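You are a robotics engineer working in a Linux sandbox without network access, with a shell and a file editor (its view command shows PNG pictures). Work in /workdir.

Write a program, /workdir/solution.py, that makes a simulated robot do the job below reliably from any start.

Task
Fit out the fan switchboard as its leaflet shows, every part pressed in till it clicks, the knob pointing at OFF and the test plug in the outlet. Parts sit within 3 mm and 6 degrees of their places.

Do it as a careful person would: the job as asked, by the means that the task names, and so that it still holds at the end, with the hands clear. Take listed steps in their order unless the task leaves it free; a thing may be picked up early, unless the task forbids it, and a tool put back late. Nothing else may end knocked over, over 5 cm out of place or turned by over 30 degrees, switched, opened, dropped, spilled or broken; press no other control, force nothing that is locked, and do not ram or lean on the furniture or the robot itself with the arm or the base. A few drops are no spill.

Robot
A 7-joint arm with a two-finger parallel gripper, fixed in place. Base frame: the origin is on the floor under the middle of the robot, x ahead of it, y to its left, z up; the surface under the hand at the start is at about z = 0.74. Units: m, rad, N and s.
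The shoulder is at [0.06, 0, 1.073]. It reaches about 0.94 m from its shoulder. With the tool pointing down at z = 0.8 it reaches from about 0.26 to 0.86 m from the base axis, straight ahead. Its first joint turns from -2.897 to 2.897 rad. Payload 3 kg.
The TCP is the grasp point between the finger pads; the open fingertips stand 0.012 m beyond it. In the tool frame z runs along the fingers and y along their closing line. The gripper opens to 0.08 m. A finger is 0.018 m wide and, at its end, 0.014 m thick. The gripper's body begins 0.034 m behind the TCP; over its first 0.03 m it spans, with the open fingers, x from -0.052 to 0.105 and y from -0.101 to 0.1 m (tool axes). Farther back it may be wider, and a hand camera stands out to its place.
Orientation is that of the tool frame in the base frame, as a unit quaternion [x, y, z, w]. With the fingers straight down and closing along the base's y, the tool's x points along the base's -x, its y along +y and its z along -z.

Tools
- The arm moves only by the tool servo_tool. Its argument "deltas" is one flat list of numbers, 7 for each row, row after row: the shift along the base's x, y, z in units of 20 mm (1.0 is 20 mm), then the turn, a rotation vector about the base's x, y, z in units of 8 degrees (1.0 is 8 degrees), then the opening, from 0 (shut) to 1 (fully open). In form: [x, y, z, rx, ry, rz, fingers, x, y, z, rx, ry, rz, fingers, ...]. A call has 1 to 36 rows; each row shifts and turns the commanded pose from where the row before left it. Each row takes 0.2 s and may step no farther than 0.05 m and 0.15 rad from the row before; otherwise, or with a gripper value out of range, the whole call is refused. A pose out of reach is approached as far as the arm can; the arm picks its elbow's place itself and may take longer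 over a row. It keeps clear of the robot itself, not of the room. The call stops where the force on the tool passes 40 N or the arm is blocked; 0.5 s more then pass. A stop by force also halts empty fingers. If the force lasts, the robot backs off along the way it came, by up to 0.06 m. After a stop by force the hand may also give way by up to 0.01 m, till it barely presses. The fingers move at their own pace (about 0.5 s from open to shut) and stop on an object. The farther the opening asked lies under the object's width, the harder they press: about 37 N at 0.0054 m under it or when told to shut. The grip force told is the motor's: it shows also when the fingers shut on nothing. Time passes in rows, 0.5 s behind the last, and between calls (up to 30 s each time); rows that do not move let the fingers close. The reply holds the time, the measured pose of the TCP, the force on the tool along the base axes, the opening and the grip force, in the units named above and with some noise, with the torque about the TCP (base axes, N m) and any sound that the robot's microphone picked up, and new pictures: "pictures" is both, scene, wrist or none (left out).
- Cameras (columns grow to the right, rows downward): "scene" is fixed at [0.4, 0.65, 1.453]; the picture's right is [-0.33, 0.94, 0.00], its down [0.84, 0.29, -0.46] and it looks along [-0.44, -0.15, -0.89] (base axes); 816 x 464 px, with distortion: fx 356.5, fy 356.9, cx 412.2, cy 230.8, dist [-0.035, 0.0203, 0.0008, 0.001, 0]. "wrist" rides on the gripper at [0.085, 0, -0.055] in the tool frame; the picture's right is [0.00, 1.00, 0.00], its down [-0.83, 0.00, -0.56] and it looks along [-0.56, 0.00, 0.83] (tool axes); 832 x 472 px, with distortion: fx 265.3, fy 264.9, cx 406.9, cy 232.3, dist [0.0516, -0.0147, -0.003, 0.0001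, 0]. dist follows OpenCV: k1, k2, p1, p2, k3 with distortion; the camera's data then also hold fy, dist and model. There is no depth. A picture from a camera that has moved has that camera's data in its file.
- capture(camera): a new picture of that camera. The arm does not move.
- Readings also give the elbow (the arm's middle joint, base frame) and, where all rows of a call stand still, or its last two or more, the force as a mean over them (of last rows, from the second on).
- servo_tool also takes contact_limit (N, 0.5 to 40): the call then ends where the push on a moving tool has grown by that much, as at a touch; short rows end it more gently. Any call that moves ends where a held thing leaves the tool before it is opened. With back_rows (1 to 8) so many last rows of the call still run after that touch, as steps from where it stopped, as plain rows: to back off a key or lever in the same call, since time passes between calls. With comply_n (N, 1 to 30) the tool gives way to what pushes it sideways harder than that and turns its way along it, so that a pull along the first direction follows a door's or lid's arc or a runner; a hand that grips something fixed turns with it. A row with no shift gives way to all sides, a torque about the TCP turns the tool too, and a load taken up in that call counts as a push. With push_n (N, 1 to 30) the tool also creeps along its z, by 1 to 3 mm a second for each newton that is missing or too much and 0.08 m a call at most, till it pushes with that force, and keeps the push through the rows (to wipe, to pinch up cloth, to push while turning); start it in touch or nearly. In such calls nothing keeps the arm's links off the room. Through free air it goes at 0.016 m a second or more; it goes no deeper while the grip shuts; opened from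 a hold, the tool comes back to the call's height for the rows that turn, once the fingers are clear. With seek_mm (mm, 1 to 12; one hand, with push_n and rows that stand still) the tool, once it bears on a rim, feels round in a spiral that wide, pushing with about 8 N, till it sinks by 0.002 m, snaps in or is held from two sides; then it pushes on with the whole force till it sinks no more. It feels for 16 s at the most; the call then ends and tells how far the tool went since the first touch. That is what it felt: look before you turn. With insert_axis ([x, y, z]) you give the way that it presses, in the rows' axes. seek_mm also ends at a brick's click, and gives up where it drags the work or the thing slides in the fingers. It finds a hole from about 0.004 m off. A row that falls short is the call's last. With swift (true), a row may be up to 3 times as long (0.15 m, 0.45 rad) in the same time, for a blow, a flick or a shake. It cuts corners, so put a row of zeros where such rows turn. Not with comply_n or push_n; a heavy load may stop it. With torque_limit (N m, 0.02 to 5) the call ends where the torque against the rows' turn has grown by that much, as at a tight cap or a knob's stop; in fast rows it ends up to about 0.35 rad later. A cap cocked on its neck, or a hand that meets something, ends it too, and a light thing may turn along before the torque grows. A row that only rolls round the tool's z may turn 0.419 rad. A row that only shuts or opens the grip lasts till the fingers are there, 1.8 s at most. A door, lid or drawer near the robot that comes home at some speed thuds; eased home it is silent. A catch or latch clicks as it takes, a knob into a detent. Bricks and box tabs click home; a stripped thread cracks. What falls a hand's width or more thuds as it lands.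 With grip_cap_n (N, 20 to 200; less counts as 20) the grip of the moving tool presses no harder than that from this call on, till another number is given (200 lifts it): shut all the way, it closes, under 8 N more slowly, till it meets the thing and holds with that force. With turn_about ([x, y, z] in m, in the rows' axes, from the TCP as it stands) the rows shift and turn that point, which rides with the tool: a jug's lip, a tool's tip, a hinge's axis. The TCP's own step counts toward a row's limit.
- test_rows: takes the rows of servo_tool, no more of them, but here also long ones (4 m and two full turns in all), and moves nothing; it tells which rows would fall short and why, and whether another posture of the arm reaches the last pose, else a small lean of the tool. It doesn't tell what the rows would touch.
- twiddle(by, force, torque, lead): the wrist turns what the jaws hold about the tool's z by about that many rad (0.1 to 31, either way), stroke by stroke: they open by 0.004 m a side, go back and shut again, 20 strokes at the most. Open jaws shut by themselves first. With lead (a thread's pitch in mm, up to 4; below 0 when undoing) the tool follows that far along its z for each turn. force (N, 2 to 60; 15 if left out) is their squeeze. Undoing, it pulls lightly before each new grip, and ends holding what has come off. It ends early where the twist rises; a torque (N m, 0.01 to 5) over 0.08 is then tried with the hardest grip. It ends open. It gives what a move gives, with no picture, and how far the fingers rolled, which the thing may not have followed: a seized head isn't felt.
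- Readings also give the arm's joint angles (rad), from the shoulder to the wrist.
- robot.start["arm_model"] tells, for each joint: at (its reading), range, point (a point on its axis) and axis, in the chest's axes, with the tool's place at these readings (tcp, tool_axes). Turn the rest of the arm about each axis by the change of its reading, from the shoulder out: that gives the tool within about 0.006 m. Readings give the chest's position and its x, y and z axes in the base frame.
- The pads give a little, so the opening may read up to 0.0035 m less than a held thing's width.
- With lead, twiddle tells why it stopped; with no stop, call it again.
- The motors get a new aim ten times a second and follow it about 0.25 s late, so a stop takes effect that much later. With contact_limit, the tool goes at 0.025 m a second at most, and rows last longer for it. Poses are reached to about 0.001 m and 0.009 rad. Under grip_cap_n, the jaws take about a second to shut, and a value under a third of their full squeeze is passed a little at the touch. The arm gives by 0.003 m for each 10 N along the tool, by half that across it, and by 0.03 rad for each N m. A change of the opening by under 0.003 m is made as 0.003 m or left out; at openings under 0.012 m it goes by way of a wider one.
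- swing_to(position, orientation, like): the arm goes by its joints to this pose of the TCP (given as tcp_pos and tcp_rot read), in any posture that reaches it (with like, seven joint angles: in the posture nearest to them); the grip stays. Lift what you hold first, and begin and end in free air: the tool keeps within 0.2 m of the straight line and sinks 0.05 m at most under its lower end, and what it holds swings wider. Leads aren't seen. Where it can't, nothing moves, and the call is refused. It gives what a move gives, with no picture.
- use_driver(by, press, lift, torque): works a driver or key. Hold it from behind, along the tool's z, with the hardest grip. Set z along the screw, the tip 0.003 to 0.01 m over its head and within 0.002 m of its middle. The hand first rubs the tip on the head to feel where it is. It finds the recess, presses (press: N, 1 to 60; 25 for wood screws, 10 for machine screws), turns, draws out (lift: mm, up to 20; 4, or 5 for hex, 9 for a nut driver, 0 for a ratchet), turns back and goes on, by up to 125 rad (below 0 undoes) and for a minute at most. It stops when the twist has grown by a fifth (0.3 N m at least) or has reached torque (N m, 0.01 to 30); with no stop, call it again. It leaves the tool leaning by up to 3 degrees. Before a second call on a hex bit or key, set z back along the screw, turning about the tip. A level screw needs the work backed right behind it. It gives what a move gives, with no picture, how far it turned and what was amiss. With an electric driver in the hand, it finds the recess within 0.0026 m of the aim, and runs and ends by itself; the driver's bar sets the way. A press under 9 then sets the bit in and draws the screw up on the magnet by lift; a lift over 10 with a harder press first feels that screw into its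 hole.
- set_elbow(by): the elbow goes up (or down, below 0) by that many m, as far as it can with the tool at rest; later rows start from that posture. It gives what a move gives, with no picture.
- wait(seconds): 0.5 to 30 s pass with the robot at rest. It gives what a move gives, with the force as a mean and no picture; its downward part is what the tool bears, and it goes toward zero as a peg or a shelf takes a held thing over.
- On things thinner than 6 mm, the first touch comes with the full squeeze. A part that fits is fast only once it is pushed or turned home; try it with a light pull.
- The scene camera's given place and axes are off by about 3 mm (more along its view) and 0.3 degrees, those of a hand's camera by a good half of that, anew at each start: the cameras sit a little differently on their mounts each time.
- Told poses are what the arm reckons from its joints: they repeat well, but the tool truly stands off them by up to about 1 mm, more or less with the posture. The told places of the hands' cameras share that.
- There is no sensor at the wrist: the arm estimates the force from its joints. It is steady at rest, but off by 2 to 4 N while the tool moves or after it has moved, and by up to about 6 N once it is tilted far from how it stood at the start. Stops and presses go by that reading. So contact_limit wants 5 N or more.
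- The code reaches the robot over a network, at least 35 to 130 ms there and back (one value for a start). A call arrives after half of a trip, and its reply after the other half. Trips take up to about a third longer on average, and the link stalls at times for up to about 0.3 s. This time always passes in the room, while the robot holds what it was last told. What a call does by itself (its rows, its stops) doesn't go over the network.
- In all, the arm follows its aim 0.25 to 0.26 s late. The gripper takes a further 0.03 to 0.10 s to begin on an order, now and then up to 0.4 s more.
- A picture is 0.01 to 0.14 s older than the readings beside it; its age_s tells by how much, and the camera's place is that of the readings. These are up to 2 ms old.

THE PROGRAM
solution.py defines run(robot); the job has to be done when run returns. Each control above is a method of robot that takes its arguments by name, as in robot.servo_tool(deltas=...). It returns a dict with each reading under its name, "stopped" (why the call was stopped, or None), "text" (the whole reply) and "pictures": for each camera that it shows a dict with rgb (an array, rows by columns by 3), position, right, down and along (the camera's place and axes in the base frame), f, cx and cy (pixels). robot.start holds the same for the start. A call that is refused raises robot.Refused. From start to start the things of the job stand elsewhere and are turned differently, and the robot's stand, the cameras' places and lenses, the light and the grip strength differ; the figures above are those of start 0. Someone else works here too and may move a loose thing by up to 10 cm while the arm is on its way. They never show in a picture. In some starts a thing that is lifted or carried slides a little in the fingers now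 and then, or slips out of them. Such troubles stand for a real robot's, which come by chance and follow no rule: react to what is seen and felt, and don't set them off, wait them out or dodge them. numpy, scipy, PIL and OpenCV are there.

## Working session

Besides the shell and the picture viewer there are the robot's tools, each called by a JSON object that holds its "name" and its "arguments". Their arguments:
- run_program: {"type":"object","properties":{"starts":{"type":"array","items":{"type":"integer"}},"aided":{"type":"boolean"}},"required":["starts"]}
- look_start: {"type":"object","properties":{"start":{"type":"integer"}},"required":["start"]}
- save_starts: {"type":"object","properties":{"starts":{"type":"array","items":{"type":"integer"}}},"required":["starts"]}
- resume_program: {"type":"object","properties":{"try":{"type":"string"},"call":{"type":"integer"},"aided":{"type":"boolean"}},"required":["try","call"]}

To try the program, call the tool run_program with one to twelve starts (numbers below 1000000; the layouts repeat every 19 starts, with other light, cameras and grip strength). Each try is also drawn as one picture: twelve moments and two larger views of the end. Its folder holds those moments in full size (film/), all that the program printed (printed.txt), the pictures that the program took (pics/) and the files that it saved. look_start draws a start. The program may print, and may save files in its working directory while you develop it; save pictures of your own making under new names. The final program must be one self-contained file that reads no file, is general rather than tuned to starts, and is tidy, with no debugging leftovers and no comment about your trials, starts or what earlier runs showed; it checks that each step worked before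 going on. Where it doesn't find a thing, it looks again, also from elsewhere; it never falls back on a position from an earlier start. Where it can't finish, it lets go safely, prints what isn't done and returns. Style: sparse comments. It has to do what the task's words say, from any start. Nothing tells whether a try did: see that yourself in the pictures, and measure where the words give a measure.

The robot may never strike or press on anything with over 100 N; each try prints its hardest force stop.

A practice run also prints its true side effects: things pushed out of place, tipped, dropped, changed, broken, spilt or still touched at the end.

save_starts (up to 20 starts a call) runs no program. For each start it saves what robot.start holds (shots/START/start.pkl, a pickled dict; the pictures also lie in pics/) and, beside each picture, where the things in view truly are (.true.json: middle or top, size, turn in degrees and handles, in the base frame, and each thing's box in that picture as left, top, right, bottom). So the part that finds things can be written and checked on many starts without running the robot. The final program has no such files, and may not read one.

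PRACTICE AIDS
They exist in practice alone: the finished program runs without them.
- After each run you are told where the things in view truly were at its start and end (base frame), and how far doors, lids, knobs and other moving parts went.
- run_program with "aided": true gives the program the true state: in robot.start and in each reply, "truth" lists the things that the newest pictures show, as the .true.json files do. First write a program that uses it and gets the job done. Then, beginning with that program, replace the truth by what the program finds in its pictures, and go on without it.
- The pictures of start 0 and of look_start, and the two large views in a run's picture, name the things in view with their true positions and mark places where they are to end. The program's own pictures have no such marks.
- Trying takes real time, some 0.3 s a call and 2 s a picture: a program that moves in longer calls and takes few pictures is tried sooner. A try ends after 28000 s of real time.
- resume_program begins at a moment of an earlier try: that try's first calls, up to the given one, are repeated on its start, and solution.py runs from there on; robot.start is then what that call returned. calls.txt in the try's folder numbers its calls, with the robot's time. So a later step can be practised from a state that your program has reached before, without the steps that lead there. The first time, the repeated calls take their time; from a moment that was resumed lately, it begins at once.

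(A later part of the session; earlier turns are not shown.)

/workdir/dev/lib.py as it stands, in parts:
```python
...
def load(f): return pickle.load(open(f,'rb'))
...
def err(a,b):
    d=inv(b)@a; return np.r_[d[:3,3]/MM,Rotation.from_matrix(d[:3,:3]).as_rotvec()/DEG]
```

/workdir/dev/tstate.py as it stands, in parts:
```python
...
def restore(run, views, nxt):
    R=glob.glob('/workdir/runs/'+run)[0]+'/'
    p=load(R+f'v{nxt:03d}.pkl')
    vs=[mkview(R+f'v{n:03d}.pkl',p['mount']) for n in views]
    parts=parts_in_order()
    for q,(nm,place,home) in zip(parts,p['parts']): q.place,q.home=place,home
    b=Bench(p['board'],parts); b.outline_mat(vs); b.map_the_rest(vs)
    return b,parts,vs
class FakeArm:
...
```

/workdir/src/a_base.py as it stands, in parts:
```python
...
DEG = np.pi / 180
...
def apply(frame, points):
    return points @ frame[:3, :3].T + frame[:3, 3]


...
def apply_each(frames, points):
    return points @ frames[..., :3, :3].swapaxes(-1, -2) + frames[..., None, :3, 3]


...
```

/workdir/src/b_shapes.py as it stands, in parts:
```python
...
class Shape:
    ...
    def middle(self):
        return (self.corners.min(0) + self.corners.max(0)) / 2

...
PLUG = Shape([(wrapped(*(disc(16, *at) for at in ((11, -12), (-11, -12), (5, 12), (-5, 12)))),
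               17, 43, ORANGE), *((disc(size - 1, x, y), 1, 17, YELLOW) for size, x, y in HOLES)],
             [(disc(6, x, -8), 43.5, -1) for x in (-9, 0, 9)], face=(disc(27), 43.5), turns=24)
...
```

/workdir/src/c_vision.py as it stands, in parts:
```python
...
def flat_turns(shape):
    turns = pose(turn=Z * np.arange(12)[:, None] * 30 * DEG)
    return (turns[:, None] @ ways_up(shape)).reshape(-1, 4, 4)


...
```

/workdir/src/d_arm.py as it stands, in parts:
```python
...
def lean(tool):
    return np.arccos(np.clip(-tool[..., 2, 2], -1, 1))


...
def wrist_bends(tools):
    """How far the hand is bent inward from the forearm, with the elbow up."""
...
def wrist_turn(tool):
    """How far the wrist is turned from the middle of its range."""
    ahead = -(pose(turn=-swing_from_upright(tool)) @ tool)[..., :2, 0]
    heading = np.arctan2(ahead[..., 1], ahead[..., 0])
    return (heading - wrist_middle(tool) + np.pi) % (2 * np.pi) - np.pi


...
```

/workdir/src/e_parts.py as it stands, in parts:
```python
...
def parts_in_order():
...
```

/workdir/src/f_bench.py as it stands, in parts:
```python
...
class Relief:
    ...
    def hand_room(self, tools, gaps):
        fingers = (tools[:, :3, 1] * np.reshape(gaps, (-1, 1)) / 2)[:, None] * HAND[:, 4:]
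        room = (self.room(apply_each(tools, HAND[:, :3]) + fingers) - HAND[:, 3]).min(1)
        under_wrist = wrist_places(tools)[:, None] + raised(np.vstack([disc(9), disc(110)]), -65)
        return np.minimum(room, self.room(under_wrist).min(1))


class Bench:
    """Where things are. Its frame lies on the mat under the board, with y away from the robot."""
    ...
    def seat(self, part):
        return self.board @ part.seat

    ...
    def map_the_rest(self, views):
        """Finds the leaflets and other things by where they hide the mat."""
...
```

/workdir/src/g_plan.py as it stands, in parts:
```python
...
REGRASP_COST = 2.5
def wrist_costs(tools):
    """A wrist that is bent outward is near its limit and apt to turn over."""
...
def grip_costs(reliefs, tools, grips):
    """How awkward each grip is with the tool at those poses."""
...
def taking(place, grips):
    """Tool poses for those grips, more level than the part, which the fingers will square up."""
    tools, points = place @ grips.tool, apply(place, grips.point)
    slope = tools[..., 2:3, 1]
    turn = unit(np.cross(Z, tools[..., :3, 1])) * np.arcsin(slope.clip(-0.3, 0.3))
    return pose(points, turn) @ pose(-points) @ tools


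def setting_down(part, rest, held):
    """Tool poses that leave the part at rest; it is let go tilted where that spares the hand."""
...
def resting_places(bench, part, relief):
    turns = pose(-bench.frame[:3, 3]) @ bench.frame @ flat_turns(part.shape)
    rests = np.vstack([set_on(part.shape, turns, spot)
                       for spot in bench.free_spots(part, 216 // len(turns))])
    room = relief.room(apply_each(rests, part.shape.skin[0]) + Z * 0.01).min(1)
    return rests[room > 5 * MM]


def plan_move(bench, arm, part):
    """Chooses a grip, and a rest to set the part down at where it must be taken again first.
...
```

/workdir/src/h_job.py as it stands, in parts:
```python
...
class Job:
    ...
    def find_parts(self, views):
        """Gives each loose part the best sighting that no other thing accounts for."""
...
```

```bash
cd /workdir && cat src/b_shapes.py; cat dev/tstate.py dev/hooks.py dev/lib.py dev/crop.py
```

```text
# ---------------------------------------------------------------- shapes (sizes in mm)

MAT, BLACK, GREY, WHITE, RED, ORANGE, YELLOW = range(7)


def box(width, depth, x=0, y=0):
    return np.array([[1, 1], [-1, 1], [-1, -1], [1, -1]]) * [width / 2, depth / 2] + [x, y]


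def disc(size, x=0, y=0):
    angles = np.linspace(0, 2 * np.pi, 12 if size < 10 else 24, endpoint=False)
    return np.c_[np.cos(angles), np.sin(angles)] * size / 2 + [x, y]


def wrapped(*outlines):
    points = np.vstack(outlines)
    return points[ConvexHull(points).vertices]


def raised(points, height):
    return np.c_[points, np.full(len(points), height)] * MM


def side_normals(outline):
    along = unit(np.roll(outline, -1, 0) - outline)
    return np.c_[along[:, 1], -along[:, 0], np.zeros(len(outline))]


def within(outline, points):
    normals = side_normals(outline)[:, :2]
    return (points @ normals.T < (normals * outline).sum(1)).all(1)


def spaced(low, high, step):
    count = max(1, round((high - low) / step))
    return low + (high - low) * (np.arange(count) + 0.5) / count


def grid(*axes):
    return np.stack(np.meshgrid(*axes, indexing="ij"), -1)


def filling(outline, step):
    low, high = outline.min(0), outline.max(0)
    points = grid(spaced(low[0], high[0], step), spaced(low[1], high[1], step)).reshape(-1, 2)
    return points[within(outline, points)]


@dataclass(eq=False)
class Shape:
    """Upright prisms (outline, bottom, top, colour) with flat marks (outline, height, tone)."""
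    solids: list
    marks: list = field(default_factory=list)
    face: tuple = None
    turns: int = 1

    def joined(self, other, shift):
        x, y, z = shift / MM
        return Shape(self.solids + [(o + [x, y], low + z, top + z, colour)
                                    for o, low, top, colour in other.solids],
                     self.marks + [(o + [x, y], at + z, tone) for o, at, tone in other.marks])

    @cached_property
    def blocks(self):
        return [np.vstack([raised(o, low), raised(o, top)]) for o, low, top, _ in self.solids]

    @cached_property
    def corners(self):
        return np.vstack(self.blocks)

    @cached_property
    def middle(self):
        return (self.corners.min(0) + self.corners.max(0)) / 2

    @cached_property
    def radius(self):
        return norm(self.corners - self.middle, axis=1).max()

    @cached_property
    def planes(self):
        normals, offsets = [], []
        for outline, low, top, _ in self.solids:
            sides = side_normals(outline)
            normals.append(np.vstack([sides, Z, -Z]))
            offsets.append(np.r_[(sides[:, :2] * outline).sum(1), top, -low] * MM)
        firsts = np.cumsum([0] + [len(n) for n in normals[:-1]])
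        return np.vstack(normals), np.concatenate(offsets), firsts

    def apart(self, place, other):
        return norm(apply(place - other, self.corners), axis=1).max()

    def holds(self, points):
        normals, offsets, firsts = self.planes
        return (np.maximum.reduceat(points @ normals.T - offsets, firsts, 1) < 0).any(1)

    def hides(self, points, eye):
        normals, offsets, firsts = self.planes
        rate = (eye - points) @ normals.T
        reach = (offsets - 0.1 * MM - points @ normals.T) / np.where(rate == 0, 1e-12, rate)
        enter = np.maximum.reduceat(np.where(rate < 0, reach, 0), firsts, 1)
        leave = np.minimum.reduceat(np.where(rate >= 0, reach, 1), firsts, 1)
        return (np.maximum(enter, 0) < np.minimum(leave, 1)).any(1)

    @cached_property
    def edges(self):
        """Points on the edges, their directions and the normals of the two faces."""
        lines = []
        for outline, low, top, _ in self.solids:
            sides, under, over = side_normals(outline), raised(outline, low), raised(outline, top)
            lines += zip(over, np.roll(over, -1, 0), sides, repeat(Z))
            lines += zip(under, np.roll(under, -1, 0), sides, repeat(-Z))
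            lines += zip(under, over, sides, np.roll(sides, 1, 0))
        for outline, height, tone in self.marks:
            if tone < 0:
                ring = raised(outline, height)
                lines += zip(ring, np.roll(ring, -1, 0), repeat(Z), repeat(Z))
        step = 1.5 * MM + self.radius / 60
        rows = np.array([[a + unit(b - a) * at, unit(b - a), first, second]
                         for a, b, first, second in lines for at in spaced(0, norm(b - a), step)])
        beside = [self.holds(rows[:, 0] + (rows[:, i] - rows[:, 5 - i] / 2) * 0.2 * MM)
                  for i in (2, 3)]
        upright = rows[:, 1, 2] != 0
        return rows[~np.where(upright, beside[0] | beside[1], beside[0])].transpose(1, 0, 2)

    @cached_property
    def skin(self):
        """Points spread evenly over the faces, with their normals and colours."""
        rows = []
        step = 2.5 * MM + self.radius / 12
        for outline, low, top, colour in self.solids:
            for height, normal in ((top, Z), (low, -Z)):
                rows += [[*p, *normal, colour] for p in raised(filling(outline, step / MM), height)]
            along = np.roll(outline, -1, 0) - outline
            marks = np.r_[0, np.cumsum(norm(along, axis=1))]
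            for at in spaced(0, marks[-1], step / MM):
                i = np.searchsorted(marks, at) - 1
                x, y = (outline[i] + unit(along[i]) * (at - marks[i])) * MM
                rows += [[x, y, z, *side_normals(outline)[i], colour]
                         for z in spaced(low * MM, top * MM, step)]
        rows = np.array(rows)
        rows = rows[~self.holds(rows[:, :3] + rows[:, 3:6] * 0.3 * MM)]
        return rows[:, :3], rows[:, 3:6], rows[:, 6].astype(int)

    @cached_property
    def pattern(self):
        """A grid over the marked face, which points lie on it, and their tones at each turn."""
        outline, height = self.face
        steps = spaced(outline.min(), outline.max(), 0.8)
        points = grid(steps, steps, [height]).reshape(-1, 3)
        on_face = within(outline, points[:, :2])
        turns = pose(turn=Z * np.linspace(0, 2 * np.pi, self.turns, endpoint=False)[:, None])
        tones = [sum(tone * within(mark, turned[:, :2]) for mark, _, tone in self.marks)
                 for turned in apply_each(inv(turns), points[on_face])]
        return points.reshape(len(steps), -1, 3) * MM, on_face, turns, np.array(tones, float)


def module(width, colour, *extras, **details):
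    head, body = (box(width, 45), 17.8, 29, colour), (box(width - 2.2, 40), 0, 17.8, BLACK)
    return Shape([head, body, *extras], **details)


BAYS = ((-78.25, 19.5), (-56.25, 20), (-33.75, 20), (0, 42.5), (33.75, 20), (68.25, 41.5))
HOLES = ((7.5, 0, 13), (5.5, -9.5, -9), (5.5, 9.5, -9))
FIGURES = [box(13, 5, 0, 17.3)] + [box(4.5, 7, x, y) for x in (-15.8, 15.8) for y in (-11, 11)]

BOARD = Shape([(box(231, 91.5), -1, 0, GREY), (box(234.5, 94.5), -22, -1, WHITE),
               (box(234.5, 94.5), -32, -22, BLACK), (box(270.5, 113), -39.5, -32, YELLOW)],
              [(box(width, 41, x), 0, -1) for x, width in BAYS])
FUSE = module(21.4, BLACK, (disc(14.4), 29, 36.3, BLACK))
LAMP = module(21.4, RED, (box(15, 30), 29, 31, RED))
SWITCH = module(21.6, WHITE, (box(18, 36), 29, 32.5, WHITE))
REGULATOR = module(44.2, GREY, (disc(6), 29, 39, GREY), face=(box(41, 41), 29), turns=4,
                   marks=[(outline, 29, 1) for outline in FIGURES])
OUTLET = module(44.5, WHITE, face=(box(38, 38), 29), turns=4,
                marks=[(disc(*hole), 29, -1) for hole in HOLES])
FRAME = Shape([(outline, 0, 9, YELLOW) for side in (-1, 1) for outline in
               (box(235, 24.15, 0, side * 35.425), box(26.75, 46.7, side * 104.125))])
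KNOB = Shape([(disc(24), 0, 16.5, WHITE)], [(box(2.2, 9, 0, 5.7), 17.9, -1)],
             face=(disc(21), 17.9), turns=180)
PLUG = Shape([(wrapped(*(disc(16, *at) for at in ((11, -12), (-11, -12), (5, 12), (-5, 12)))),
               17, 43, ORANGE), *((disc(size - 1, x, y), 1, 17, YELLOW) for size, x, y in HOLES)],
             [(disc(6, x, -8), 43.5, -1) for x in (-9, 0, 9)], face=(disc(27), 43.5), turns=24)


def finger_blocks(gap):
    """The corners of each finger's pad and link, in the tool's frame."""
    pad = [(y, z) for y in (0, 14) for z in (-6, 12)]
    link = [(8, -6), (14, -6), (13, -22), (27, -22), (13, -40), (27, -40)]
    return [np.array([(x, side * (y + gap / 2 / MM), z) for y, z in profile for x in (-9.5, 9.5)])
            * MM for profile in (pad, link) for side in (-1, 1)]
exec(open('/workdir/dev/lib.py').read())
def restore(run, views, nxt):
    R=glob.glob('/workdir/runs/'+run)[0]+'/'
    p=load(R+f'v{nxt:03d}.pkl')
    vs=[mkview(R+f'v{n:03d}.pkl',p['mount']) for n in views]
    parts=parts_in_order()
    for q,(nm,place,home) in zip(parts,p['parts']): q.place,q.home=place,home
    b=Bench(p['board'],parts); b.outline_mat(vs); b.map_the_rest(vs)
    return b,parts,vs
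class FakeArm:
    def reaches(s,*a): return True
# ---- dev hooks
import pickle, time, traceback
np.set_printoptions(precision=1, suppress=True, linewidth=200)
_LOG = open('log.txt', 'w')
_J = {}
def _t(): return _J['job'].arm.state.get('t', 0) if 'job' in _J else 0
def log(*a, show=False):
    s = f'{_t():6.1f} ' + ' '.join(str(x) for x in a)
    _LOG.write(s + '\n'); _LOG.flush()
    if show: print(s)
def _e(a, b):
    d = inv(b) @ a; return np.r_[d[:3, 3] / MM, Rotation.from_matrix(d[:3, :3]).as_rotvec() / DEG]
def _b(p):
    j = _J['job']
    return None if p is None else _e(p, j.bench.board) if j.bench else p[:3, 3]
_N = dict(calls=0, views=0)
_init = Job.__init__
def _i(self, robot):
    _init(self, robot); _J['job'] = self
    for p in self.parts[:OPT.get('SKIP', 0)]: p.home = True
Job.__init__ = _i
_follow = Arm.follow
def _f(self, way, **o):
    r = _follow(self, way, **o); _N['calls'] += -(-(len(way) - 1) // 36)
    extra = [l[:60] for l in self.state['text'].splitlines() if l.startswith(('heard', 'stopped', 'the tool went'))]
    log(f"   #{_N['calls']} n{len(way)-1}", o or '', _b(self.tool), 'miss', _e(self.tool, way[-1]), 'F', self.state['ft_force'], f'op {self.opening*1000:.1f}', 'q', np.array(self.state['joint angles'])[[2,4,5,6]], extra or '')
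    return r
Arm.follow = _f
_reach = Arm.reaches
def _r(self, *s):
    r = _reach(self, *s); _N['calls'] += 1
    if not r: log('   no reach', _b(s[-1]))
    return r
Arm.reaches = _r
_look = Job.look
def _l(self):
    v = _look(self); _N['views'] += 1
    p = dict(self.arm.state['pictures']['wrist']); p['tool'] = v.tool; p['opening'] = self.arm.opening; p['truth'] = self.arm.state.get('truth'); p['mount'] = self.mount
    if self.bench: p['board'] = self.bench.board
    p['parts'] = [(q.name, q.place, q.home) for q in self.parts]; p['held'] = self.held and (self.held.name, self.hold)
    pickle.dump(p, open(f"v{_N['views']:03d}.pkl", 'wb')); log('  view', _N['views'])
    return v
Job.look = _l
_track = track
def track(shape, places, views, likely, possible, others=(), tool=None):
    s = _track(shape, places, views, likely, possible, others, tool); place = places[0]
    log('  track', _b(s.place), 'moved', _e(s.place, place), f'e{s.edges:.2f} c{s.colour:.2f} m{s.marks:.2f}')
    return s
_plan = plan_move
def plan_move(bench, arm, part):
    t0 = time.process_time(); r = _plan(bench, arm, part)
    log(' plan', part.name, 'grip', _e(r[1].tool, DOWN), f'gap {r[1].gap*1000:.0f}', 'rest', _b(r[2]), f'{time.process_time()-t0:.1f}s')
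    return r
def _wrap(name, after=None):
    f = getattr(Job, name)
    def g(self, *a, **k):
        log(name, *[x.name for x in a if isinstance(x, Part)], f"(call {_N['calls']})")
        try: r = f(self, *a, **k)
        except Trouble as t:
            if name == 'advance': log('TROUBLE', t, show='practice' not in str(t))
            raise
        if after: after(self, *a)
        return r
    setattr(Job, name, g)
def _sv(self):
    log(' board', self.bench.board[:3, 3] * 1000, 'mount', _e(self.mount, np.eye(4)))
    for p in self.parts:
        if not p.home: log('  ', p.name, _b(p.place))
    h = np.maximum(self.bench.heights(self.bench.things()), self.bench.leaflets)
    im = np.dstack([self.bench.clutter * 5000, h * 3000, self.bench.mat * 60]).clip(0, 255).astype(np.uint8)
    cv2.imwrite(f'map{self.surveys}.png', np.rot90(im))
_wrap('survey', _sv)
for _n in ('advance', 'take', 'insert', 'set_down', 'press', 'free_hand', 'line_up', 'ease_frame_down', 'turn_to_off'): _wrap(_n)
_wrap('inspect', lambda self, part: log(' seen', part.name, 'click' if self.arm.clicked else 'no click', _e(part.seen_from(self.bench.seat(part)), np.eye(4))))
_run = run
def run(robot):
    try: _run(robot)
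    except Exception:
        log(traceback.format_exc(), show=True)
    log('end', _N, show=True)
if OPT.get('DROP'):
    _go = Job.go; _rng = np.random.default_rng(); _drops = {}
    def _g(self, goal):
        if self.held and _drops.get(self.held.name, 0) < OPT.get('MAXD', 1) and _rng.random() < OPT['DROP']:
            _drops[self.held.name] = _drops.get(self.held.name, 0) + 1
            load = apply(inv(self.hold), np.vstack([self.held.shape.skin[0], self.held.shape.corners]))
            way = way_through([self.arm.tool, *plan_route(self.bench, self.arm.tool, goal, self.arm.gap, load)])
            k = int(_rng.integers(0, max(1, min(len(way) - 2, 14))))
            rows = self.arm.rows(way[:k + 3]); wide = min(1, (self.arm.opening + 0.01) / 0.08)
            for i in range(k, len(rows) // 7): rows[7 * i + 6] = wide
            self.arm.state = self.arm.robot.servo_tool(deltas=rows); _N['calls'] += 1
            log('   DROPPED', self.held.name, 'row', k, _b(self.arm.tool))
            self.arm.stay() if 0 else None
            self.arm.gap = wide * 0.08; self.arm.stay(); self.arm.set_gap(0)
            raise Trouble('practice drop')
        return _go(self, goal)
    Job.go = _g
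if OPT.get('ONBOARD'):
    _rng2 = np.random.default_rng(); _done = set(); _ins = Job.insert
    def _i2(self, part):
        if part.name in _done or len(_done) >= OPT['ONBOARD']: return _ins(self, part)
        _done.add(part.name)
        goal = nudged(self.bench.seat(part) @ self.hold, Z * (part.stroke + 0.025), Z * _rng2.uniform(-1, 1))
        where = apply(self.bench.board, np.array([_rng2.uniform(-0.1, 0.1), _rng2.uniform(-0.04, 0.04), 0]))
        goal[:2, 3] = where[:2]
        if abs(wrist_turn(goal)) > 2.8: goal = nudged(goal, turn=-Z * np.sign(wrist_turn(goal)) * 0.5)
        self.go(goal)
        rows = self.arm.rows(np.array([goal, nudged(goal, np.r_[_rng2.normal(size=2) * 0.012, 0])] + [goal] * 0))
        rows[6] = min(1, (self.arm.opening + 0.01) / 0.08); self.arm.gap = rows[6] * 0.08
        self.arm.state = self.arm.robot.servo_tool(deltas=rows); self.arm.stay(); self.arm.shift(Z * 0.03); self.arm.set_gap(0)
        log('   DROPPED', part.name, _b(self.arm.tool))
        raise Trouble('practice drop')
    Job.insert = _i2
if OPT.get('STEPS'): STEPS_PER_PART = OPT['STEPS']
if OPT.get('UPTO'):
    def _w(self):
        self.find_board()
        for part in self.parts[:OPT['UPTO']]: self.install(part)
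    Job.work = _w
if OPT.get('SURVEYS'):
    _sv2 = Job.survey
    def _s2(self):
        _sv2(self)
        if _done and self.surveys >= OPT['SURVEYS']: raise SystemError('enough')
    Job.survey = _s2
_unt = Arm.untwist
def _u(self):
    log('UNTWIST', self.state['joint angles'], show=True); _unt(self); _N['calls'] += 1; log('  now', self.state['joint angles'], self.state['stopped'])
Arm.untwist = _u
import glob,pickle,time,sys
for _f in sorted(glob.glob('/workdir/src/[a-z]_*.py')): exec(compile(open(_f).read(),_f,'exec'))
np.set_printoptions(precision=2,suppress=True,linewidth=170)
def load(f): return pickle.load(open(f,'rb'))
def mkview(f,mount=np.eye(4)):
    p=load(f); tool=p['tool'] if 'tool' in p else None
    if tool is None: tool=np.eye(4); tool[:3,:3]=p['R']; tool[:3,3]=p['tcp']
    v=View(p,tool,p['opening'],mount); v.truth=p.get('truth') or []; v.name=f.split('/')[-1]; return v
KINDS=dict(fuse=FUSE,lamp=LAMP,switch=SWITCH,regulator=REGULATOR,outlet=OUTLET,frame=FRAME,knob=KNOB,plug=PLUG)
def truths(views):
    out=[]
    for v in views:
        for t in v.truth:
            k=[k for k in KINDS if k in t['name'] and 'leaflet' not in t['name']]
            if k and not any(o[0]==k[0] and norm(np.array(o[1]['centre'])-t['centre'])<.005 for o in out): out.append((k[0],t))
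    return out
def draw(shape,place,view,z=4,pad=12,others=()):
    pts,_=visible_edges(shape,place,view,others)
    c=view.project(apply(place,shape.corners)); lo=np.clip(c.min(0).astype(int)-pad,0,view.size-9); hi=np.clip(c.max(0).astype(int)+pad,lo+8,view.size)
    im=cv2.resize(view.rgb[lo[1]:hi[1],lo[0]:hi[0],::-1].astype(np.uint8),None,fx=z,fy=z,interpolation=cv2.INTER_CUBIC)
    for u in (view.project(apply(place,pts))-lo+.5)*z-.5: cv2.circle(im,(int(u[0]*16),int(u[1]*16)),14,(255,0,255),-1,cv2.LINE_AA,4)
    return im[::-1,::-1]
def tile(ims,cols,f='/workdir/v/a.png',maxw=1700):
    h=max(i.shape[0] for i in ims); w=max(i.shape[1] for i in ims); rows=-(-len(ims)//cols)
    o=np.zeros((rows*h,cols*w,3),np.uint8)
    for k,i in enumerate(ims): o[k//cols*h:k//cols*h+i.shape[0],k%cols*w:k%cols*w+i.shape[1]]=i
    s=min(1,maxw/o.shape[1],1500/o.shape[0])
    cv2.imwrite(f,cv2.resize(o,None,fx=s,fy=s,interpolation=cv2.INTER_AREA))
def err(a,b):
    d=inv(b)@a; return np.r_[d[:3,3]/MM,Rotation.from_matrix(d[:3,:3]).as_rotvec()/DEG]
# usage: crop.py RUN namepart v1 v2 ... : crops round the true place of that thing
exec(open('/workdir/dev/lib.py').read())
ims=[]
for spec in sys.argv[1:]:
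    run,name,vs=spec.split(':'); R=glob.glob('/workdir/runs/'+run)[0]+'/'
    for n in map(int,vs.split(',')):
        p=load(R+f'v{n:03d}.pkl'); v=mkview(R+f'v{n:03d}.pkl',p['mount'])
        ts=[t for t in v.truth if name in t['name']]
        if not ts: print(n,'not in view'); continue
        for t in ts:
            c=np.array(t['centre']); print(run,n,t['name'],(apply(inv(p['board']),c)*1000).round(1),{k:t[k] for k in t if k not in('name','centre','box')})
            u=v.project(c).astype(int); r=int(265*0.06/norm(c-v.eye))
            im=cv2.getRectSubPix(v.rgb.astype(np.uint8),(2*r,2*r),tuple(map(float,u)))[::-1,::-1,::-1]
            ims.append(cv2.resize(im,(300,300),interpolation=cv2.INTER_CUBIC))
tile(ims,min(len(ims),5),maxw=1500)
```

```bash
cd /workdir && grep -n -i "plug" runs/034_start124/log.txt | head -40; OMP_NUM_THREADS=1 python3 dev/crop.py 034_start124:"test plug":1,2,3,138,139,140,141,142,143,144 2>&1 | cut -c1-250
```

```text
36:  36.2    test plug [ 122.3  174.1  -38.4    1.    -4.5 -167.4]
86: 102.7    test plug [ 122.3  174.2  -39.     1.4   -4.7 -167.1]
134: 174.5    test plug [ 122.3  174.   -39.4    1.1   -4.9 -167. ]
171: 234.0    test plug [ 122.3  174.1  -38.5    0.9   -4.7 -167.4]
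232: 331.1    test plug [ 122.3  173.8  -38.8    1.3   -5.1 -167.6]
351: 503.2    test plug [ 122.4  173.6  -39.1    0.7   -5.5 -167.1]
465: 657.6    test plug [ 122.1  173.8  -38.6    0.7   -5.  -167.5]
538: 757.1    test plug [ 122.3  173.9  -38.7    0.7   -4.9 -167.7]
632: 890.2    test plug [ 122.1  174.1  -38.6    0.7   -4.8 -167.8]
708:1005.6    test plug [ 122.3  173.9  -38.2    1.    -5.2 -167.5]
777:1101.3    test plug [ 122.5  174.1  -38.     1.1   -4.2 -167.7]
817:1173.9    test plug [ 122.4  174.2  -38.6    1.6   -5.  -167.4]
884:1257.7 advance test plug (call 541)
885:1257.7 take test plug (call 541)
886:1257.7  plan test plug grip [ -0.   -9.2 -32.9  11.8 -11.8  89.4] gap 51 rest [  60.  -120.   -40.5   -0.     0.  -150. ] 6.2s
891:1269.6 TROUBLE the test plug is not where it was
894:1272.1 advance test plug (call 545)
918:1300.0    test plug [ 34.9 203.3   3.7 167.2 -65.3  -2.2]
919:1300.0 advance test plug (call 566)
920:1300.0 take test plug (call 566)
921:1300.0 TROUBLE the hand finds no way to take the test plug
923:1300.0 advance test plug (call 566)
947:1342.7    test plug [ 35.3 203.    2.9 167.  -66.3  -2.5]
948:1342.7 advance test plug (call 587)
949:1342.7 take test plug (call 587)
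950:1342.7 TROUBLE the hand finds no way to take the test plug
952:1342.7 advance test plug (call 587)
976:1385.1    test plug [  35.1  203.1    4.  -167.4   65.8    1.8]
977:1385.1 advance test plug (call 608)
978:1385.1 take test plug (call 608)
979:1385.1 TROUBLE the hand finds no way to take the test plug
981:1385.1 advance test plug (call 608)
1005:1424.1    test plug [ 35.  203.1   4.  167.3 -66.   -2.1]
1006:1424.1 advance test plug (call 629)
1007:1424.1 take test plug (call 629)
1008:1424.1 TROUBLE the hand finds no way to take the test plug
1010:1424.1 advance test plug (call 629)
1034:1462.9    test plug [ 35.2 203.1   3.4 167.4 -65.7  -2.4]
1035:1462.9 advance test plug (call 650)
1036:1462.9 take test plug (call 650)
Traceback (most recent call last):
  File "/workdir/dev/crop.py", line 11, in <module>
    c=np.array(t['centre']); print(run,n,t['name'],(apply(inv(p['board']),c)*1000).round(1),{k:t[k] for k in t if k not in('name','centre','box')})
                                                              ~^^^^^^^^^
KeyError: 'board'
```

View /workdir/v/a.png

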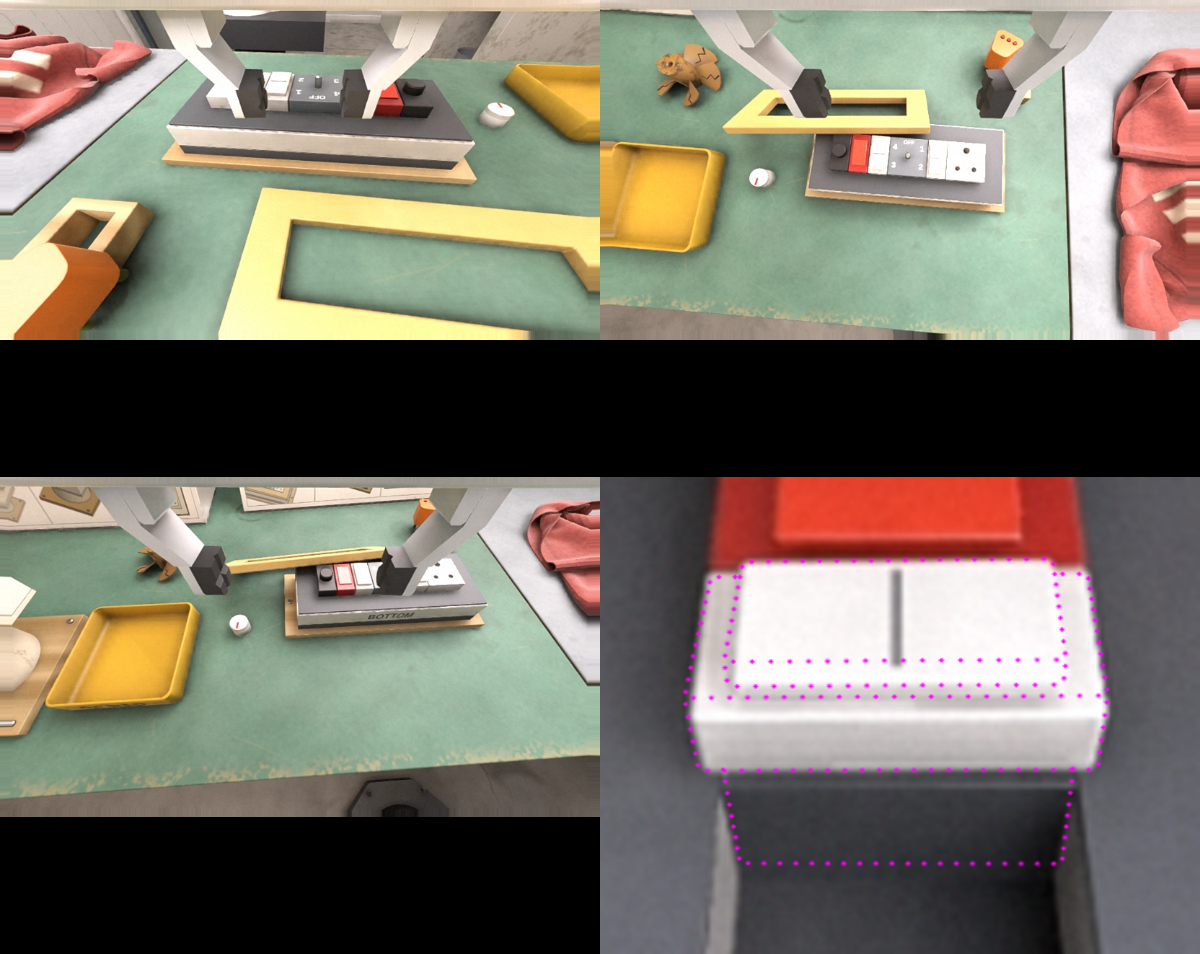

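```bash
cd /workdir && sed -n 884,918p runs/034_start124/log.txt | cut -c1-220; OMP_NUM_THREADS=1 python3 dev/crop.py 034_start124:"test plug":136,137,138,139,140,141,142,143,144 2>&1 | cut -c1-250
```

```text
1257.7 advance test plug (call 541)
1257.7 take test plug (call 541)
1257.7  plan test plug grip [ -0.   -9.2 -32.9  11.8 -11.8  89.4] gap 51 rest [  60.  -120.   -40.5   -0.     0.  -150. ] 6.2s
1268.5    #543 n16  [ 120.6  185.2   38.6 -134.6  107.7   13.8] miss [-0.  -1.   0.1 -0.2 -0.  -0.1] F [0.4, -0.3, 1.3] op 51.2 q [-0.   0.2  0.8 -0.7] 
1269.6    #544 n2 {'pictures': 'wrist'} [ 120.3  185.1   38.6 -134.6  107.7   14. ] miss [ 0.   0.3 -0.  -0.1 -0.1  0. ] F [0.4, -0.1, 1.2] op 51.2 q [-0.   0.2  0.8 -0.7] 
1269.6   view 137
1269.6   track [125.2 166.8 -39.   -1.5   4.7 174.3] moved [ -1.1   7.8  -0.9  -0.2  -0.6 -18.1] e0.11 c0.00 m0.35
1269.6 TROUBLE the test plug is not where it was
1269.6 free_hand (call 544)
1272.1    #545 n2  [ 120.1  184.9   83.6 -134.6  107.7   14. ] miss [ 0.1  0.2 -0.  -0.   0.  -0. ] F [0.8, -0.4, 0.3] op 51.2 q [-0.   0.2  0.9 -0.7] 
1272.1 advance test plug (call 545)
1272.1 survey (call 545)
1275.1    #547 n11  [ -10.    -6.9  146.6   98.  -121.2   25.3] miss [-0.3 -0.4 -0.8  0.1 -0.   0.2] F [-0.1, -0.3, 0.8] op 80.0 q [-0.2  0.1  1.5 -0.1] 
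1276.2    #548 n2 {'pictures': 'wrist'} [ -10.3   -6.7  146.1   97.9 -121.    25.3] miss [-0.4  0.3  0.4 -0.1  0.2 -0. ] F [0.2, -0.3, -0.1] op 80.0 q [-0.2  0.1  1.5 -0.1] 
1276.2   view 138
1279.7    #550 n13  [-141.6  -29.9  130.3   32.3 -168.9    2.1] miss [-0.3 -0.4 -0.3 -0.1 -0.   0. ] F [0.2, -0.8, 0.6] op 80.0 q [-0.2  0.2  0.8  0.9] 
1280.7    #551 n2 {'pictures': 'wrist'} [-141.6  -30.1  130.2   32.3 -168.9    2.3] miss [ 0.1 -0.2  0.1  0.1  0.   0. ] F [0.1, -0.9, 0.4] op 80.0 q [-0.2  0.2  0.8  0.9] 
1280.7   view 139
1283.8    #553 n11  [ -91.7 -101.1  101.7  110.7 -131.5   10.2] miss [ 0.3  0.6 -0.   0.2 -0.1 -0. ] F [0.3, -1.0, 0.6] op 80.0 q [-0.2  0.1  0.8 -0. ] 
1284.8    #554 n2 {'pictures': 'wrist'} [ -91.7 -101.3  101.8  110.8 -131.6   10.1] miss [ 0.2 -0.  -0.1 -0.  -0.2 -0. ] F [0.1, -0.8, 0.6] op 80.0 q [-0.2  0.1  0.8 -0. ] 
1284.8   view 140
1287.4    #556 n8  [ 115.4 -122.8  102.8  149.3  -86.4   16.9] miss [ 0.8  0.1  0.6 -0.2  0.2 -0.1] F [-0.5, -0.6, 1.7] op 80.0 q [-0.3 -0.1  0.8 -0.9] 
1288.5    #557 n2 {'pictures': 'wrist'} [ 114.4 -122.1  102.8  149.3  -86.3   17.3] miss [-1.1  0.5 -0.2  0.1  0.2 -0.1] F [0.5, 0.8, 1.9] op 80.0 q [-0.3 -0.1  0.8 -0.9] 
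1288.5   view 141
1291.7    #559 n12  [ 142.9   16.7  110.1 -177.9   -3.6  -24.2] miss [ 0.4  0.2  0.5  0.1 -0.3 -0. ] F [-1.2, 0.6, 1.1] op 80.0 q [-0.1 -0.3  0.6 -1.8] 
1292.8    #560 n2 {'pictures': 'wrist'} [ 143.2   16.6  110.5 -177.8   -3.2  -24.2] miss [ 0.4  0.1 -0.3  0.1  0.   0.2] F [-0.9, 1.3, 1.1] op 80.0 q [-0.1 -0.3  0.6 -1.8] 
1292.8   view 142
1294.9    #562 n6  [ 113.8  124.4  130.6 -177.   -24.9  -13.4] miss [-0.3 -0.5  0.5 -0.4  0.2 -0. ] F [-0.1, 0.3, 0.5] op 80.0 q [ 0.  -0.2  0.9 -2.1] 
1295.9    #563 n2 {'pictures': 'wrist'} [ 113.2  124.4  131.  -176.8  -24.9  -13.4] miss [-0.5 -0.2 -0.5  0.2  0.   0. ] F [-0.2, 0.5, 0.3] op 80.0 q [ 0.  -0.2  0.9 -2.1] 
1295.9   view 143
1299.0    #565 n11  [-179.2  110.3  127.2  177.9   -0.7   26.9] miss [ 0.5 -0.7 -0.2  0.1 -0.1 -0.1] F [1.2, 0.7, 0.6] op 80.0 q [-0.1 -0.3  0.9 -1.3] 
1300.0    #566 n2 {'pictures': 'wrist'} [-179.   110.2  127.3  177.9   -0.7   26.9] miss [ 0.2  0.1 -0.   0.   0.   0. ] F [1.1, 0.7, 0.6] op 80.0 q [-0.1 -0.3  0.9 -1.3] 
1300.0   view 144
1300.0  board [235.5 565.5 778.6] mount [ 0.4 -0.2  1.7  0.1 -0.  -0.2]
1300.0    test plug [ 34.9 203.3   3.7 167.2 -65.3  -2.2]
034_start124 136 orange test plug [121.5 174.5 -15.7] {'size': [0.038, 0.04, 0.043], 'yaw': -167.0, 'tilt': 4, 'foot_top_z': [0.739, 0.785]}
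034_start124 137 orange test plug [ 33.4 202.5 -16.6] {'size': [0.038, 0.04, 0.043], 'yaw': -44.0, 'tilt': 180, 'foot_top_z': [0.74, 0.783]}
034_start124 138 orange test plug [ 33.4 202.5 -16.6] {'size': [0.038, 0.04, 0.043], 'yaw': -44.0, 'tilt': 180, 'foot_top_z': [0.74, 0.783]}
034_start124 139 orange test plug [ 33.4 202.5 -16.6] {'size': [0.038, 0.04, 0.043], 'yaw': -44.0, 'tilt': 180, 'foot_top_z': [0.74, 0.783]}
034_start124 140 orange test plug [ 33.4 202.5 -16.6] {'size': [0.038, 0.04, 0.043], 'yaw': -44.0, 'tilt': 180, 'foot_top_z': [0.74, 0.783]}
034_start124 141 orange test plug [ 33.4 202.5 -16.6] {'size': [0.038, 0.04, 0.043], 'yaw': -44.0, 'tilt': 180, 'foot_top_z': [0.74, 0.783]}
034_start124 142 orange test plug [ 33.4 202.5 -16.6] {'size': [0.038, 0.04, 0.043], 'yaw': -44.0, 'tilt': 180, 'foot_top_z': [0.74, 0.783]}
034_start124 143 orange test plug [ 33.4 202.5 -16.6] {'size': [0.038, 0.04, 0.043], 'yaw': -44.0, 'tilt': 180, 'foot_top_z': [0.74, 0.783]}
034_start124 144 orange test plug [ 33.4 202.5 -16.6] {'size': [0.038, 0.04, 0.043], 'yaw': -44.0, 'tilt': 180, 'foot_top_z': [0.74, 0.783]}
```

View /workdir/v/a.png

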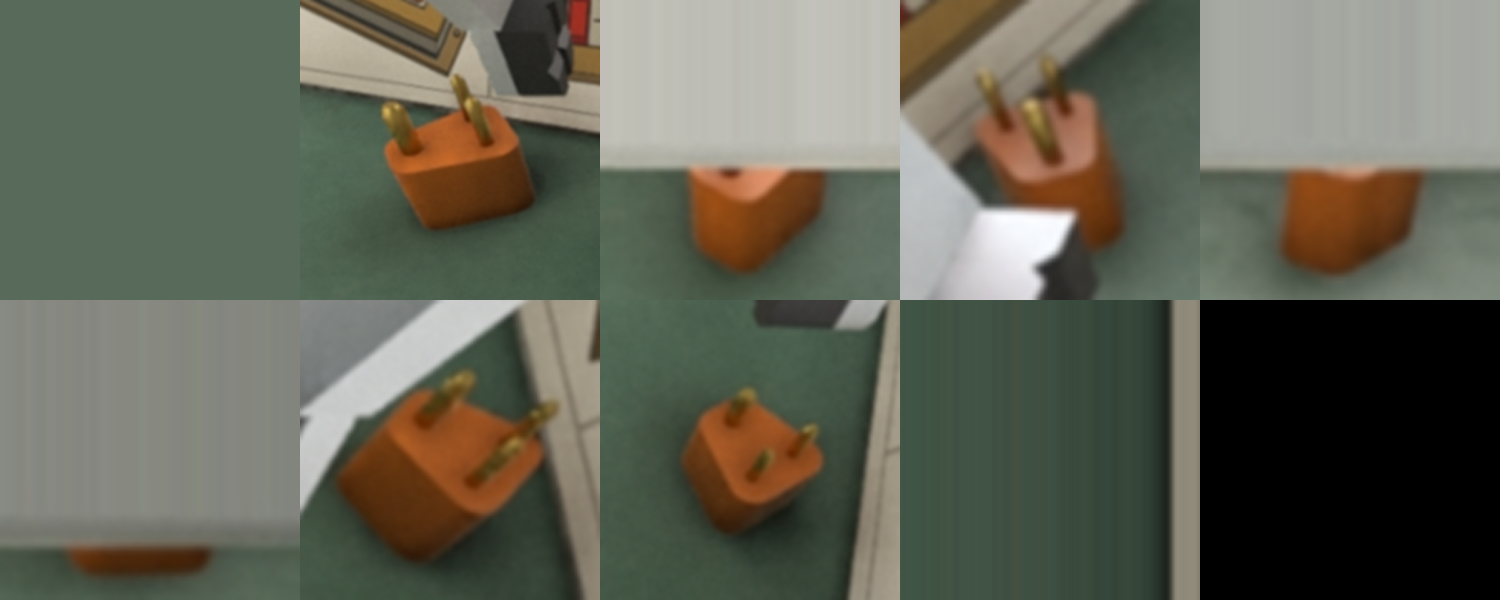

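```bash
cd /workdir && cat > dev/tplug.py <<'EOF'
exec(open('/workdir/dev/tstate.py').read())
for run,a,nxt in (('034_start122',70,77),('034_start124',138,145),('034_start126',171,178)):
    b,parts,vs=restore(run,range(a,a+7),nxt)
    p=load(glob.glob('/workdir/runs/'+run)[0]+f'/v{nxt:03d}.pkl')
    part=parts[-1]
    if part.place is None:
        j=Job.__new__(Job); j.parts=parts; j.bench=b
        class A: clicked=False
        j.arm=A(); j.find_parts(vs); b.map_the_rest(vs)
    print(run, err(part.place,b.board), 'r',norm(part.place[:2,3]))
    pickle.dump((b.board,[(q.name,q.place,q.home) for q in parts],b.mat,b.bare,b.leaflets,b.clutter),open(f'/workdir/dev/st_{run}.pkl','wb'))
    reliefs=b.reliefs(but=part); grips=part.grips
    tools=taking(part.place,grips)
    c=grip_costs(reliefs,tools,grips)
    w=wrist_costs(tools); ok=(lean(tools)<63*DEG)&(np.abs(tools[:,2,1])<=.5)
    room=reliefs[0].hand_room(tools,grips.gap)
    print(' grips',len(grips),'lean ok',ok.sum(),'wrist ok',(ok&np.isfinite(w)).sum(),'finite',np.isfinite(c).sum(),'best room',room[ok].max()*1000, room[ok&np.isfinite(w)].max()*1000)
    for i in np.argsort(-np.where(ok,room,-9))[:6]: print('   ',i,f'room {room[i]*1000:.1f} lean {lean(tools[i])/DEG:.0f} w {w[i]:.1f} c {c[i]:.1f} bend {wrist_bends(tools[i:i+1])[0]/DEG:.0f} turn {wrist_turn(tools[i])/DEG:.0f}')
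    try: print(plan_move(b,FakeArm(),part)[2])
    except Trouble as t: print(t)
EOF
OMP_NUM_THREADS=1 python3 dev/tplug.py; grep -n "test plug \[" runs/034_start12[26]/log.txt | awk 'NR%4==0' | cut -c1-140 | head -30
```

```text
034_start122 [  54.26  221.79    3.57   89.7  -155.79   -1.49] r 0.8035101221982204
 grips 384 lean ok 144 wrist ok 72 finite 2 best room 4.566065035760403 4.566065035760403
    135 room 4.6 lean 45 w 2.2 c 7.7 bend -5 turn 96
    134 room 4.6 lean 45 w 2.2 c 7.4 bend -5 turn 96
    133 room 0.3 lean 45 w 2.2 c inf bend -5 turn 96
    132 room 0.3 lean 45 w 2.2 c inf bend -5 turn 96
    59 room -4.0 lean 30 w 0.6 c inf bend 12 turn -84
    58 room -4.0 lean 30 w 0.6 c inf bend 12 turn -84
the hand finds no way to take the test plug
034_start124 [ 34.96 203.31   3.7  167.15 -65.28  -2.2 ] r 0.8150596174140182
 grips 384 lean ok 144 wrist ok 64 finite 2 best room 2.0000007078051567 2.0000007078051567
    135 room 2.0 lean 46 w 1.9 c 10.5 bend 27 turn -155
    134 room 2.0 lean 46 w 1.9 c 10.2 bend 27 turn -155
    133 room -2.0 lean 46 w 1.9 c inf bend 27 turn -155
    132 room -2.0 lean 46 w 1.9 c inf bend 27 turn -155
    327 room -4.0 lean 44 w 2.2 c inf bend -5 turn 115
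    326 room -4.0 lean 44 w 2.2 c inf bend -5 turn 115
the hand finds no way to take the test plug
034_start126 [184.18 100.   -20.81  81.83  44.4   46.43] r 0.6653565650614012
 grips 384 lean ok 72 wrist ok 72 finite 4 best room 3.6452137865126133 3.6452137865126133
    311 room 3.6 lean 15 w 0.9 c 4.7 bend 16 turn -164
    271 room 3.6 lean 15 w 0.1 c 8.5 bend 16 turn 16
    270 room 3.6 lean 15 w 0.1 c 8.2 bend 16 turn 16
    310 room 3.6 lean 15 w 0.9 c 5.4 bend 16 turn -164
    307 room 1.8 lean 30 w 1.4 c inf bend 3 turn -164
    306 room 1.8 lean 30 w 1.4 c inf bend 3 turn -164
the hand finds no way to take the test plug
runs/034_start122/log.txt:352: 420.7    test plug [114.6 156.2 -37.6  -1.7   9.  148.6]
runs/034_start122/log.txt:559: 700.6    test plug [  54.5  221.3    3.8   89.5 -155.5   -3.1]
runs/034_start122/log.txt:675: 860.3    test plug [  54.3  221.3    3.8   89.7 -155.9   -2. ]
runs/034_start122/log.txt:791:1028.2    test plug [  54.5  221.1    3.2   90.  -155.6   -2.2]
runs/034_start122/log.txt:907:1193.8    test plug [  54.4  221.6    3.1   89.9 -155.4   -0.7]
runs/034_start126/log.txt:36:  35.5    test plug [184.5  86.8 -39.8   0.2   0.  -73.7]
runs/034_start126/log.txt:227: 333.7    test plug [184.9  86.8 -39.6   0.5  -0.5 -73.3]
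runs/034_start126/log.txt:396: 613.5    test plug [184.8  86.7 -39.6   0.3  -0.1 -73.6]
runs/034_start126/log.txt:719:1044.8    test plug [184.5  86.7 -39.8   0.4  -0.3 -73.7]
runs/034_start126/log.txt:1112:1586.0    test plug [184.2 100.  -20.8  81.9  44.4  46.4]
runs/034_start126/log.txt:1229:1759.7    test plug [184.1  99.8 -20.4  82.   44.2  46.9]
runs/034_start126/log.txt:1345:1915.1    test plug [184.  100.  -20.1  81.7  45.3  45.7]
runs/034_start126/log.txt:1461:2065.5    test plug [183.8  99.8 -20.5  81.9  44.3  46.4]
runs/034_start126/log.txt:1577:2220.7    test plug [184.1  99.8 -20.2  81.7  44.3  46.6]
```

```bash
cd /workdir && grep -n "def flat_turns" -A32 src/c_vision.py; grep -n "def set_on" -A8 src/c_vision.py; grep -n "def distinct" -A12 src/c_vision.py
cat > dev/tplug2.py <<'EOF'
exec(open('/workdir/dev/tstate.py').read())
def state(run):
    board,ps,mat,bare,leaf,clut=load(f'/workdir/dev/st_{run}.pkl')
    parts=parts_in_order()
    for q,(nm,place,home) in zip(parts,ps): q.place,q.home=place,home
    b=Bench(board,parts); b.mat,b.bare,b.leaflets,b.clutter=mat,bare,leaf,clut
    return b,parts
if __name__=='__main__':
  for run in ('034_start122','034_start124','034_start126'):
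    b,parts=state(run); part=parts[-1]
    reliefs=b.reliefs(but=part); grips=part.grips
    c=grip_costs(reliefs,taking(part.place,grips),grips)
    opts=resting_places(b,part,reliefs[1]); print(run,len(flat_turns(PLUG)),len(opts),'tilts',sorted(set(np.round(np.arccos(opts[:,2,2].clip(-1,1))/DEG))), set(map(tuple,(apply(inv(b.board),apply_each(opts,PLUG.middle[None])[:,0])[:,:2]*1000).round())))
    leaving=np.array([grip_costs(reliefs,setting_down(part,r,grips.tool),grips) for r in opts])
    retaking=np.array([grip_costs(reliefs,r@grips.tool,grips) for r in opts])
    seating=np.where(grips.seats,wrist_costs(b.seat(part)@grips.tool),np.inf)
    tilt=np.round(np.arccos(opts[:,2,2].clip(-1,1))/DEG)
    for i in np.where(np.isfinite(c))[0]:
        print('  grip',i,'leave ok at tilts',sorted(set(tilt[np.isfinite(leaving[:,i])])))
    still=seating
    for k in range(6):
        by=REGRASP_COST+leaving+(retaking+still).min(1,keepdims=True); still=np.minimum(seating,by.min(0))
        print('  iter',k,'finite grips',np.isfinite(still).sum(),'total',(c+still).min())
EOF
OMP_NUM_THREADS=1 python3 dev/tplug2.py
```

```text
428:def flat_turns(shape):
429-    turns = pose(turn=Z * np.arange(12)[:, None] * 30 * DEG)
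430-    return (turns[:, None] @ ways_up(shape)).reshape(-1, 4, 4)
431-
432-
433-def search(shape, spots, views, others=(), tries=4):
434-    """Looks for the shape on any of the spots, any way up; the best sightings come first."""
435-    step = leeway([4, 4, 2], [5, 5, 12] if len(ways_up(shape)) > 1 else [0, 0, 12])
436-    found = []
437-    for spot in likely_spots(shape, spots, views, tries):
438-        near = best_views(views, spot + shape.corners - shape.middle * [1, 1, 0], 4)
439-        starts = set_on(shape, flat_turns(shape), spot)
440-        starts = climb(shape, starts, by_colour(shape, near, 3), step)
441-        match = colour_match(shape, starts, near)[0]
442-        starts = starts[np.argsort(-match - 0.1 * np.abs(match) * (starts[:, 2, 2] > 0.9))[:12]]
443-        rough = [fit(shape, start, near[:3], leeway(3, 6), reaches=(6, 4, 2.5, 1.5))
444-                 for start in starts]
445-        rough.sort(key=lambda pair: -pair[1] - 0.1 * pair[0][2, 2])
446-        found += [settle(shape, start, near, leeway(3, 6), others) for start, _ in rough[:3]]
447-    return sorted(found, key=lambda sighting: -sighting.merit)
448-
449-
450-def search_by_edges(shape, spots, views, things):
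451-    """Looks for a shape that has fallen on those spots: it may lie aslant, or dark on dark."""
452-    spots = CHANCE.choice(spots, 30000)
453-    measure = by_edges(shape, best_views(views, spots[:200], 5), things)
454-    flat, tilts = strewn(shape, spots), pose(turn=CHANCE.normal(size=spots.shape) * [0.6, 0.6, 0])
455-    places = np.vstack([flat, set_on(shape, tilts @ flat, spots)])
456-    match = np.concatenate([measure(some) for some in np.split(places, 40)])
457-    places = climb(shape, places[np.argsort(-match)[:200]], measure, leeway(3, 10))
458-    places = distinct(places[np.argsort(-measure(places))],
459-                      lambda a, b: norm((a - b)[:, 2:] * [0.01, 1]) < 4 * MM, 12)
460-    return [settle(shape, place, best_views(views, apply(place, shape.corners), 4), leeway(3, 6),
397:def set_on(shape, turns, spots):
398-    """Places with those turns at which the shape stands on the spots."""
399-    places = turns.copy()
400-    places[:, :3, 3] = spots - turns[:, :3, :3] @ shape.middle * [1, 1, 0]
401-    places[:, 2, 3] -= (turns[:, 2, :3] @ shape.corners.T).min(1)
402-    return places
403-
404-
405-def strewn(shape, spots):
383:def distinct(items, same, count):
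384-    kept = []
385-    for item in items:
386-        if len(kept) < count and not any(same(item, other) for other in kept):
387-            kept.append(item)
388-    return kept
389-
390-
391-def ways_up(shape):
392-    """The turns that put each side down on which the shape may lie; upright comes first."""
393-    sides = pose(turn=np.array([0 * X, X, -X, Y, -Y, 2 * X]) * np.pi / 2)
394-    return sides[:1] if shape.radius > 0.1 else sides
395-
034_start122 72 216 tilts [np.float64(0.0), np.float64(90.0), np.float64(180.0)] {(np.float64(-60.0), np.float64(-120.0)), (np.float64(0.0), np.float64(-120.0)), (np.float64(60.0), np.float64(-120.0))}
  grip 134 leave ok at tilts [np.float64(180.0)]
  grip 135 leave ok at tilts [np.float64(180.0)]
  iter 0 finite grips 128 total inf
  iter 1 finite grips 216 total inf
  iter 2 finite grips 264 total inf
  iter 3 finite grips 340 total 32.87464804931052
  iter 4 finite grips 342 total 32.87464804931052
  iter 5 finite grips 342 total 32.87464804931052
034_start124 72 216 tilts [np.float64(0.0), np.float64(90.0), np.float64(180.0)] {(np.float64(-60.0), np.float64(-120.0)), (np.float64(-0.0), np.float64(-120.0)), (np.float64(60.0), np.float64(-120.0))}
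  grip 134 leave ok at tilts [np.float64(180.0)]
  grip 135 leave ok at tilts [np.float64(180.0)]
  iter 0 finite grips 128 total inf
  iter 1 finite grips 216 total inf
  iter 2 finite grips 264 total inf
  iter 3 finite grips 336 total 71.63514553157125
  iter 4 finite grips 342 total 61.549092146413855
  iter 5 finite grips 342 total 61.549092146413855
034_start126 72 216 tilts [np.float64(0.0), np.float64(90.0), np.float64(180.0)] {(np.float64(-60.0), np.float64(-120.0)), (np.float64(-0.0), np.float64(-120.0)), (np.float64(60.0), np.float64(-120.0))}
  grip 270 leave ok at tilts [np.float64(90.0)]
  grip 271 leave ok at tilts [np.float64(90.0)]
  grip 310 leave ok at tilts [np.float64(90.0)]
  grip 311 leave ok at tilts [np.float64(90.0)]
  iter 0 finite grips 128 total inf
  iter 1 finite grips 216 total inf
  iter 2 finite grips 264 total inf
  iter 3 finite grips 340 total inf
  iter 4 finite grips 342 total inf
  iter 5 finite grips 342 total inf
```

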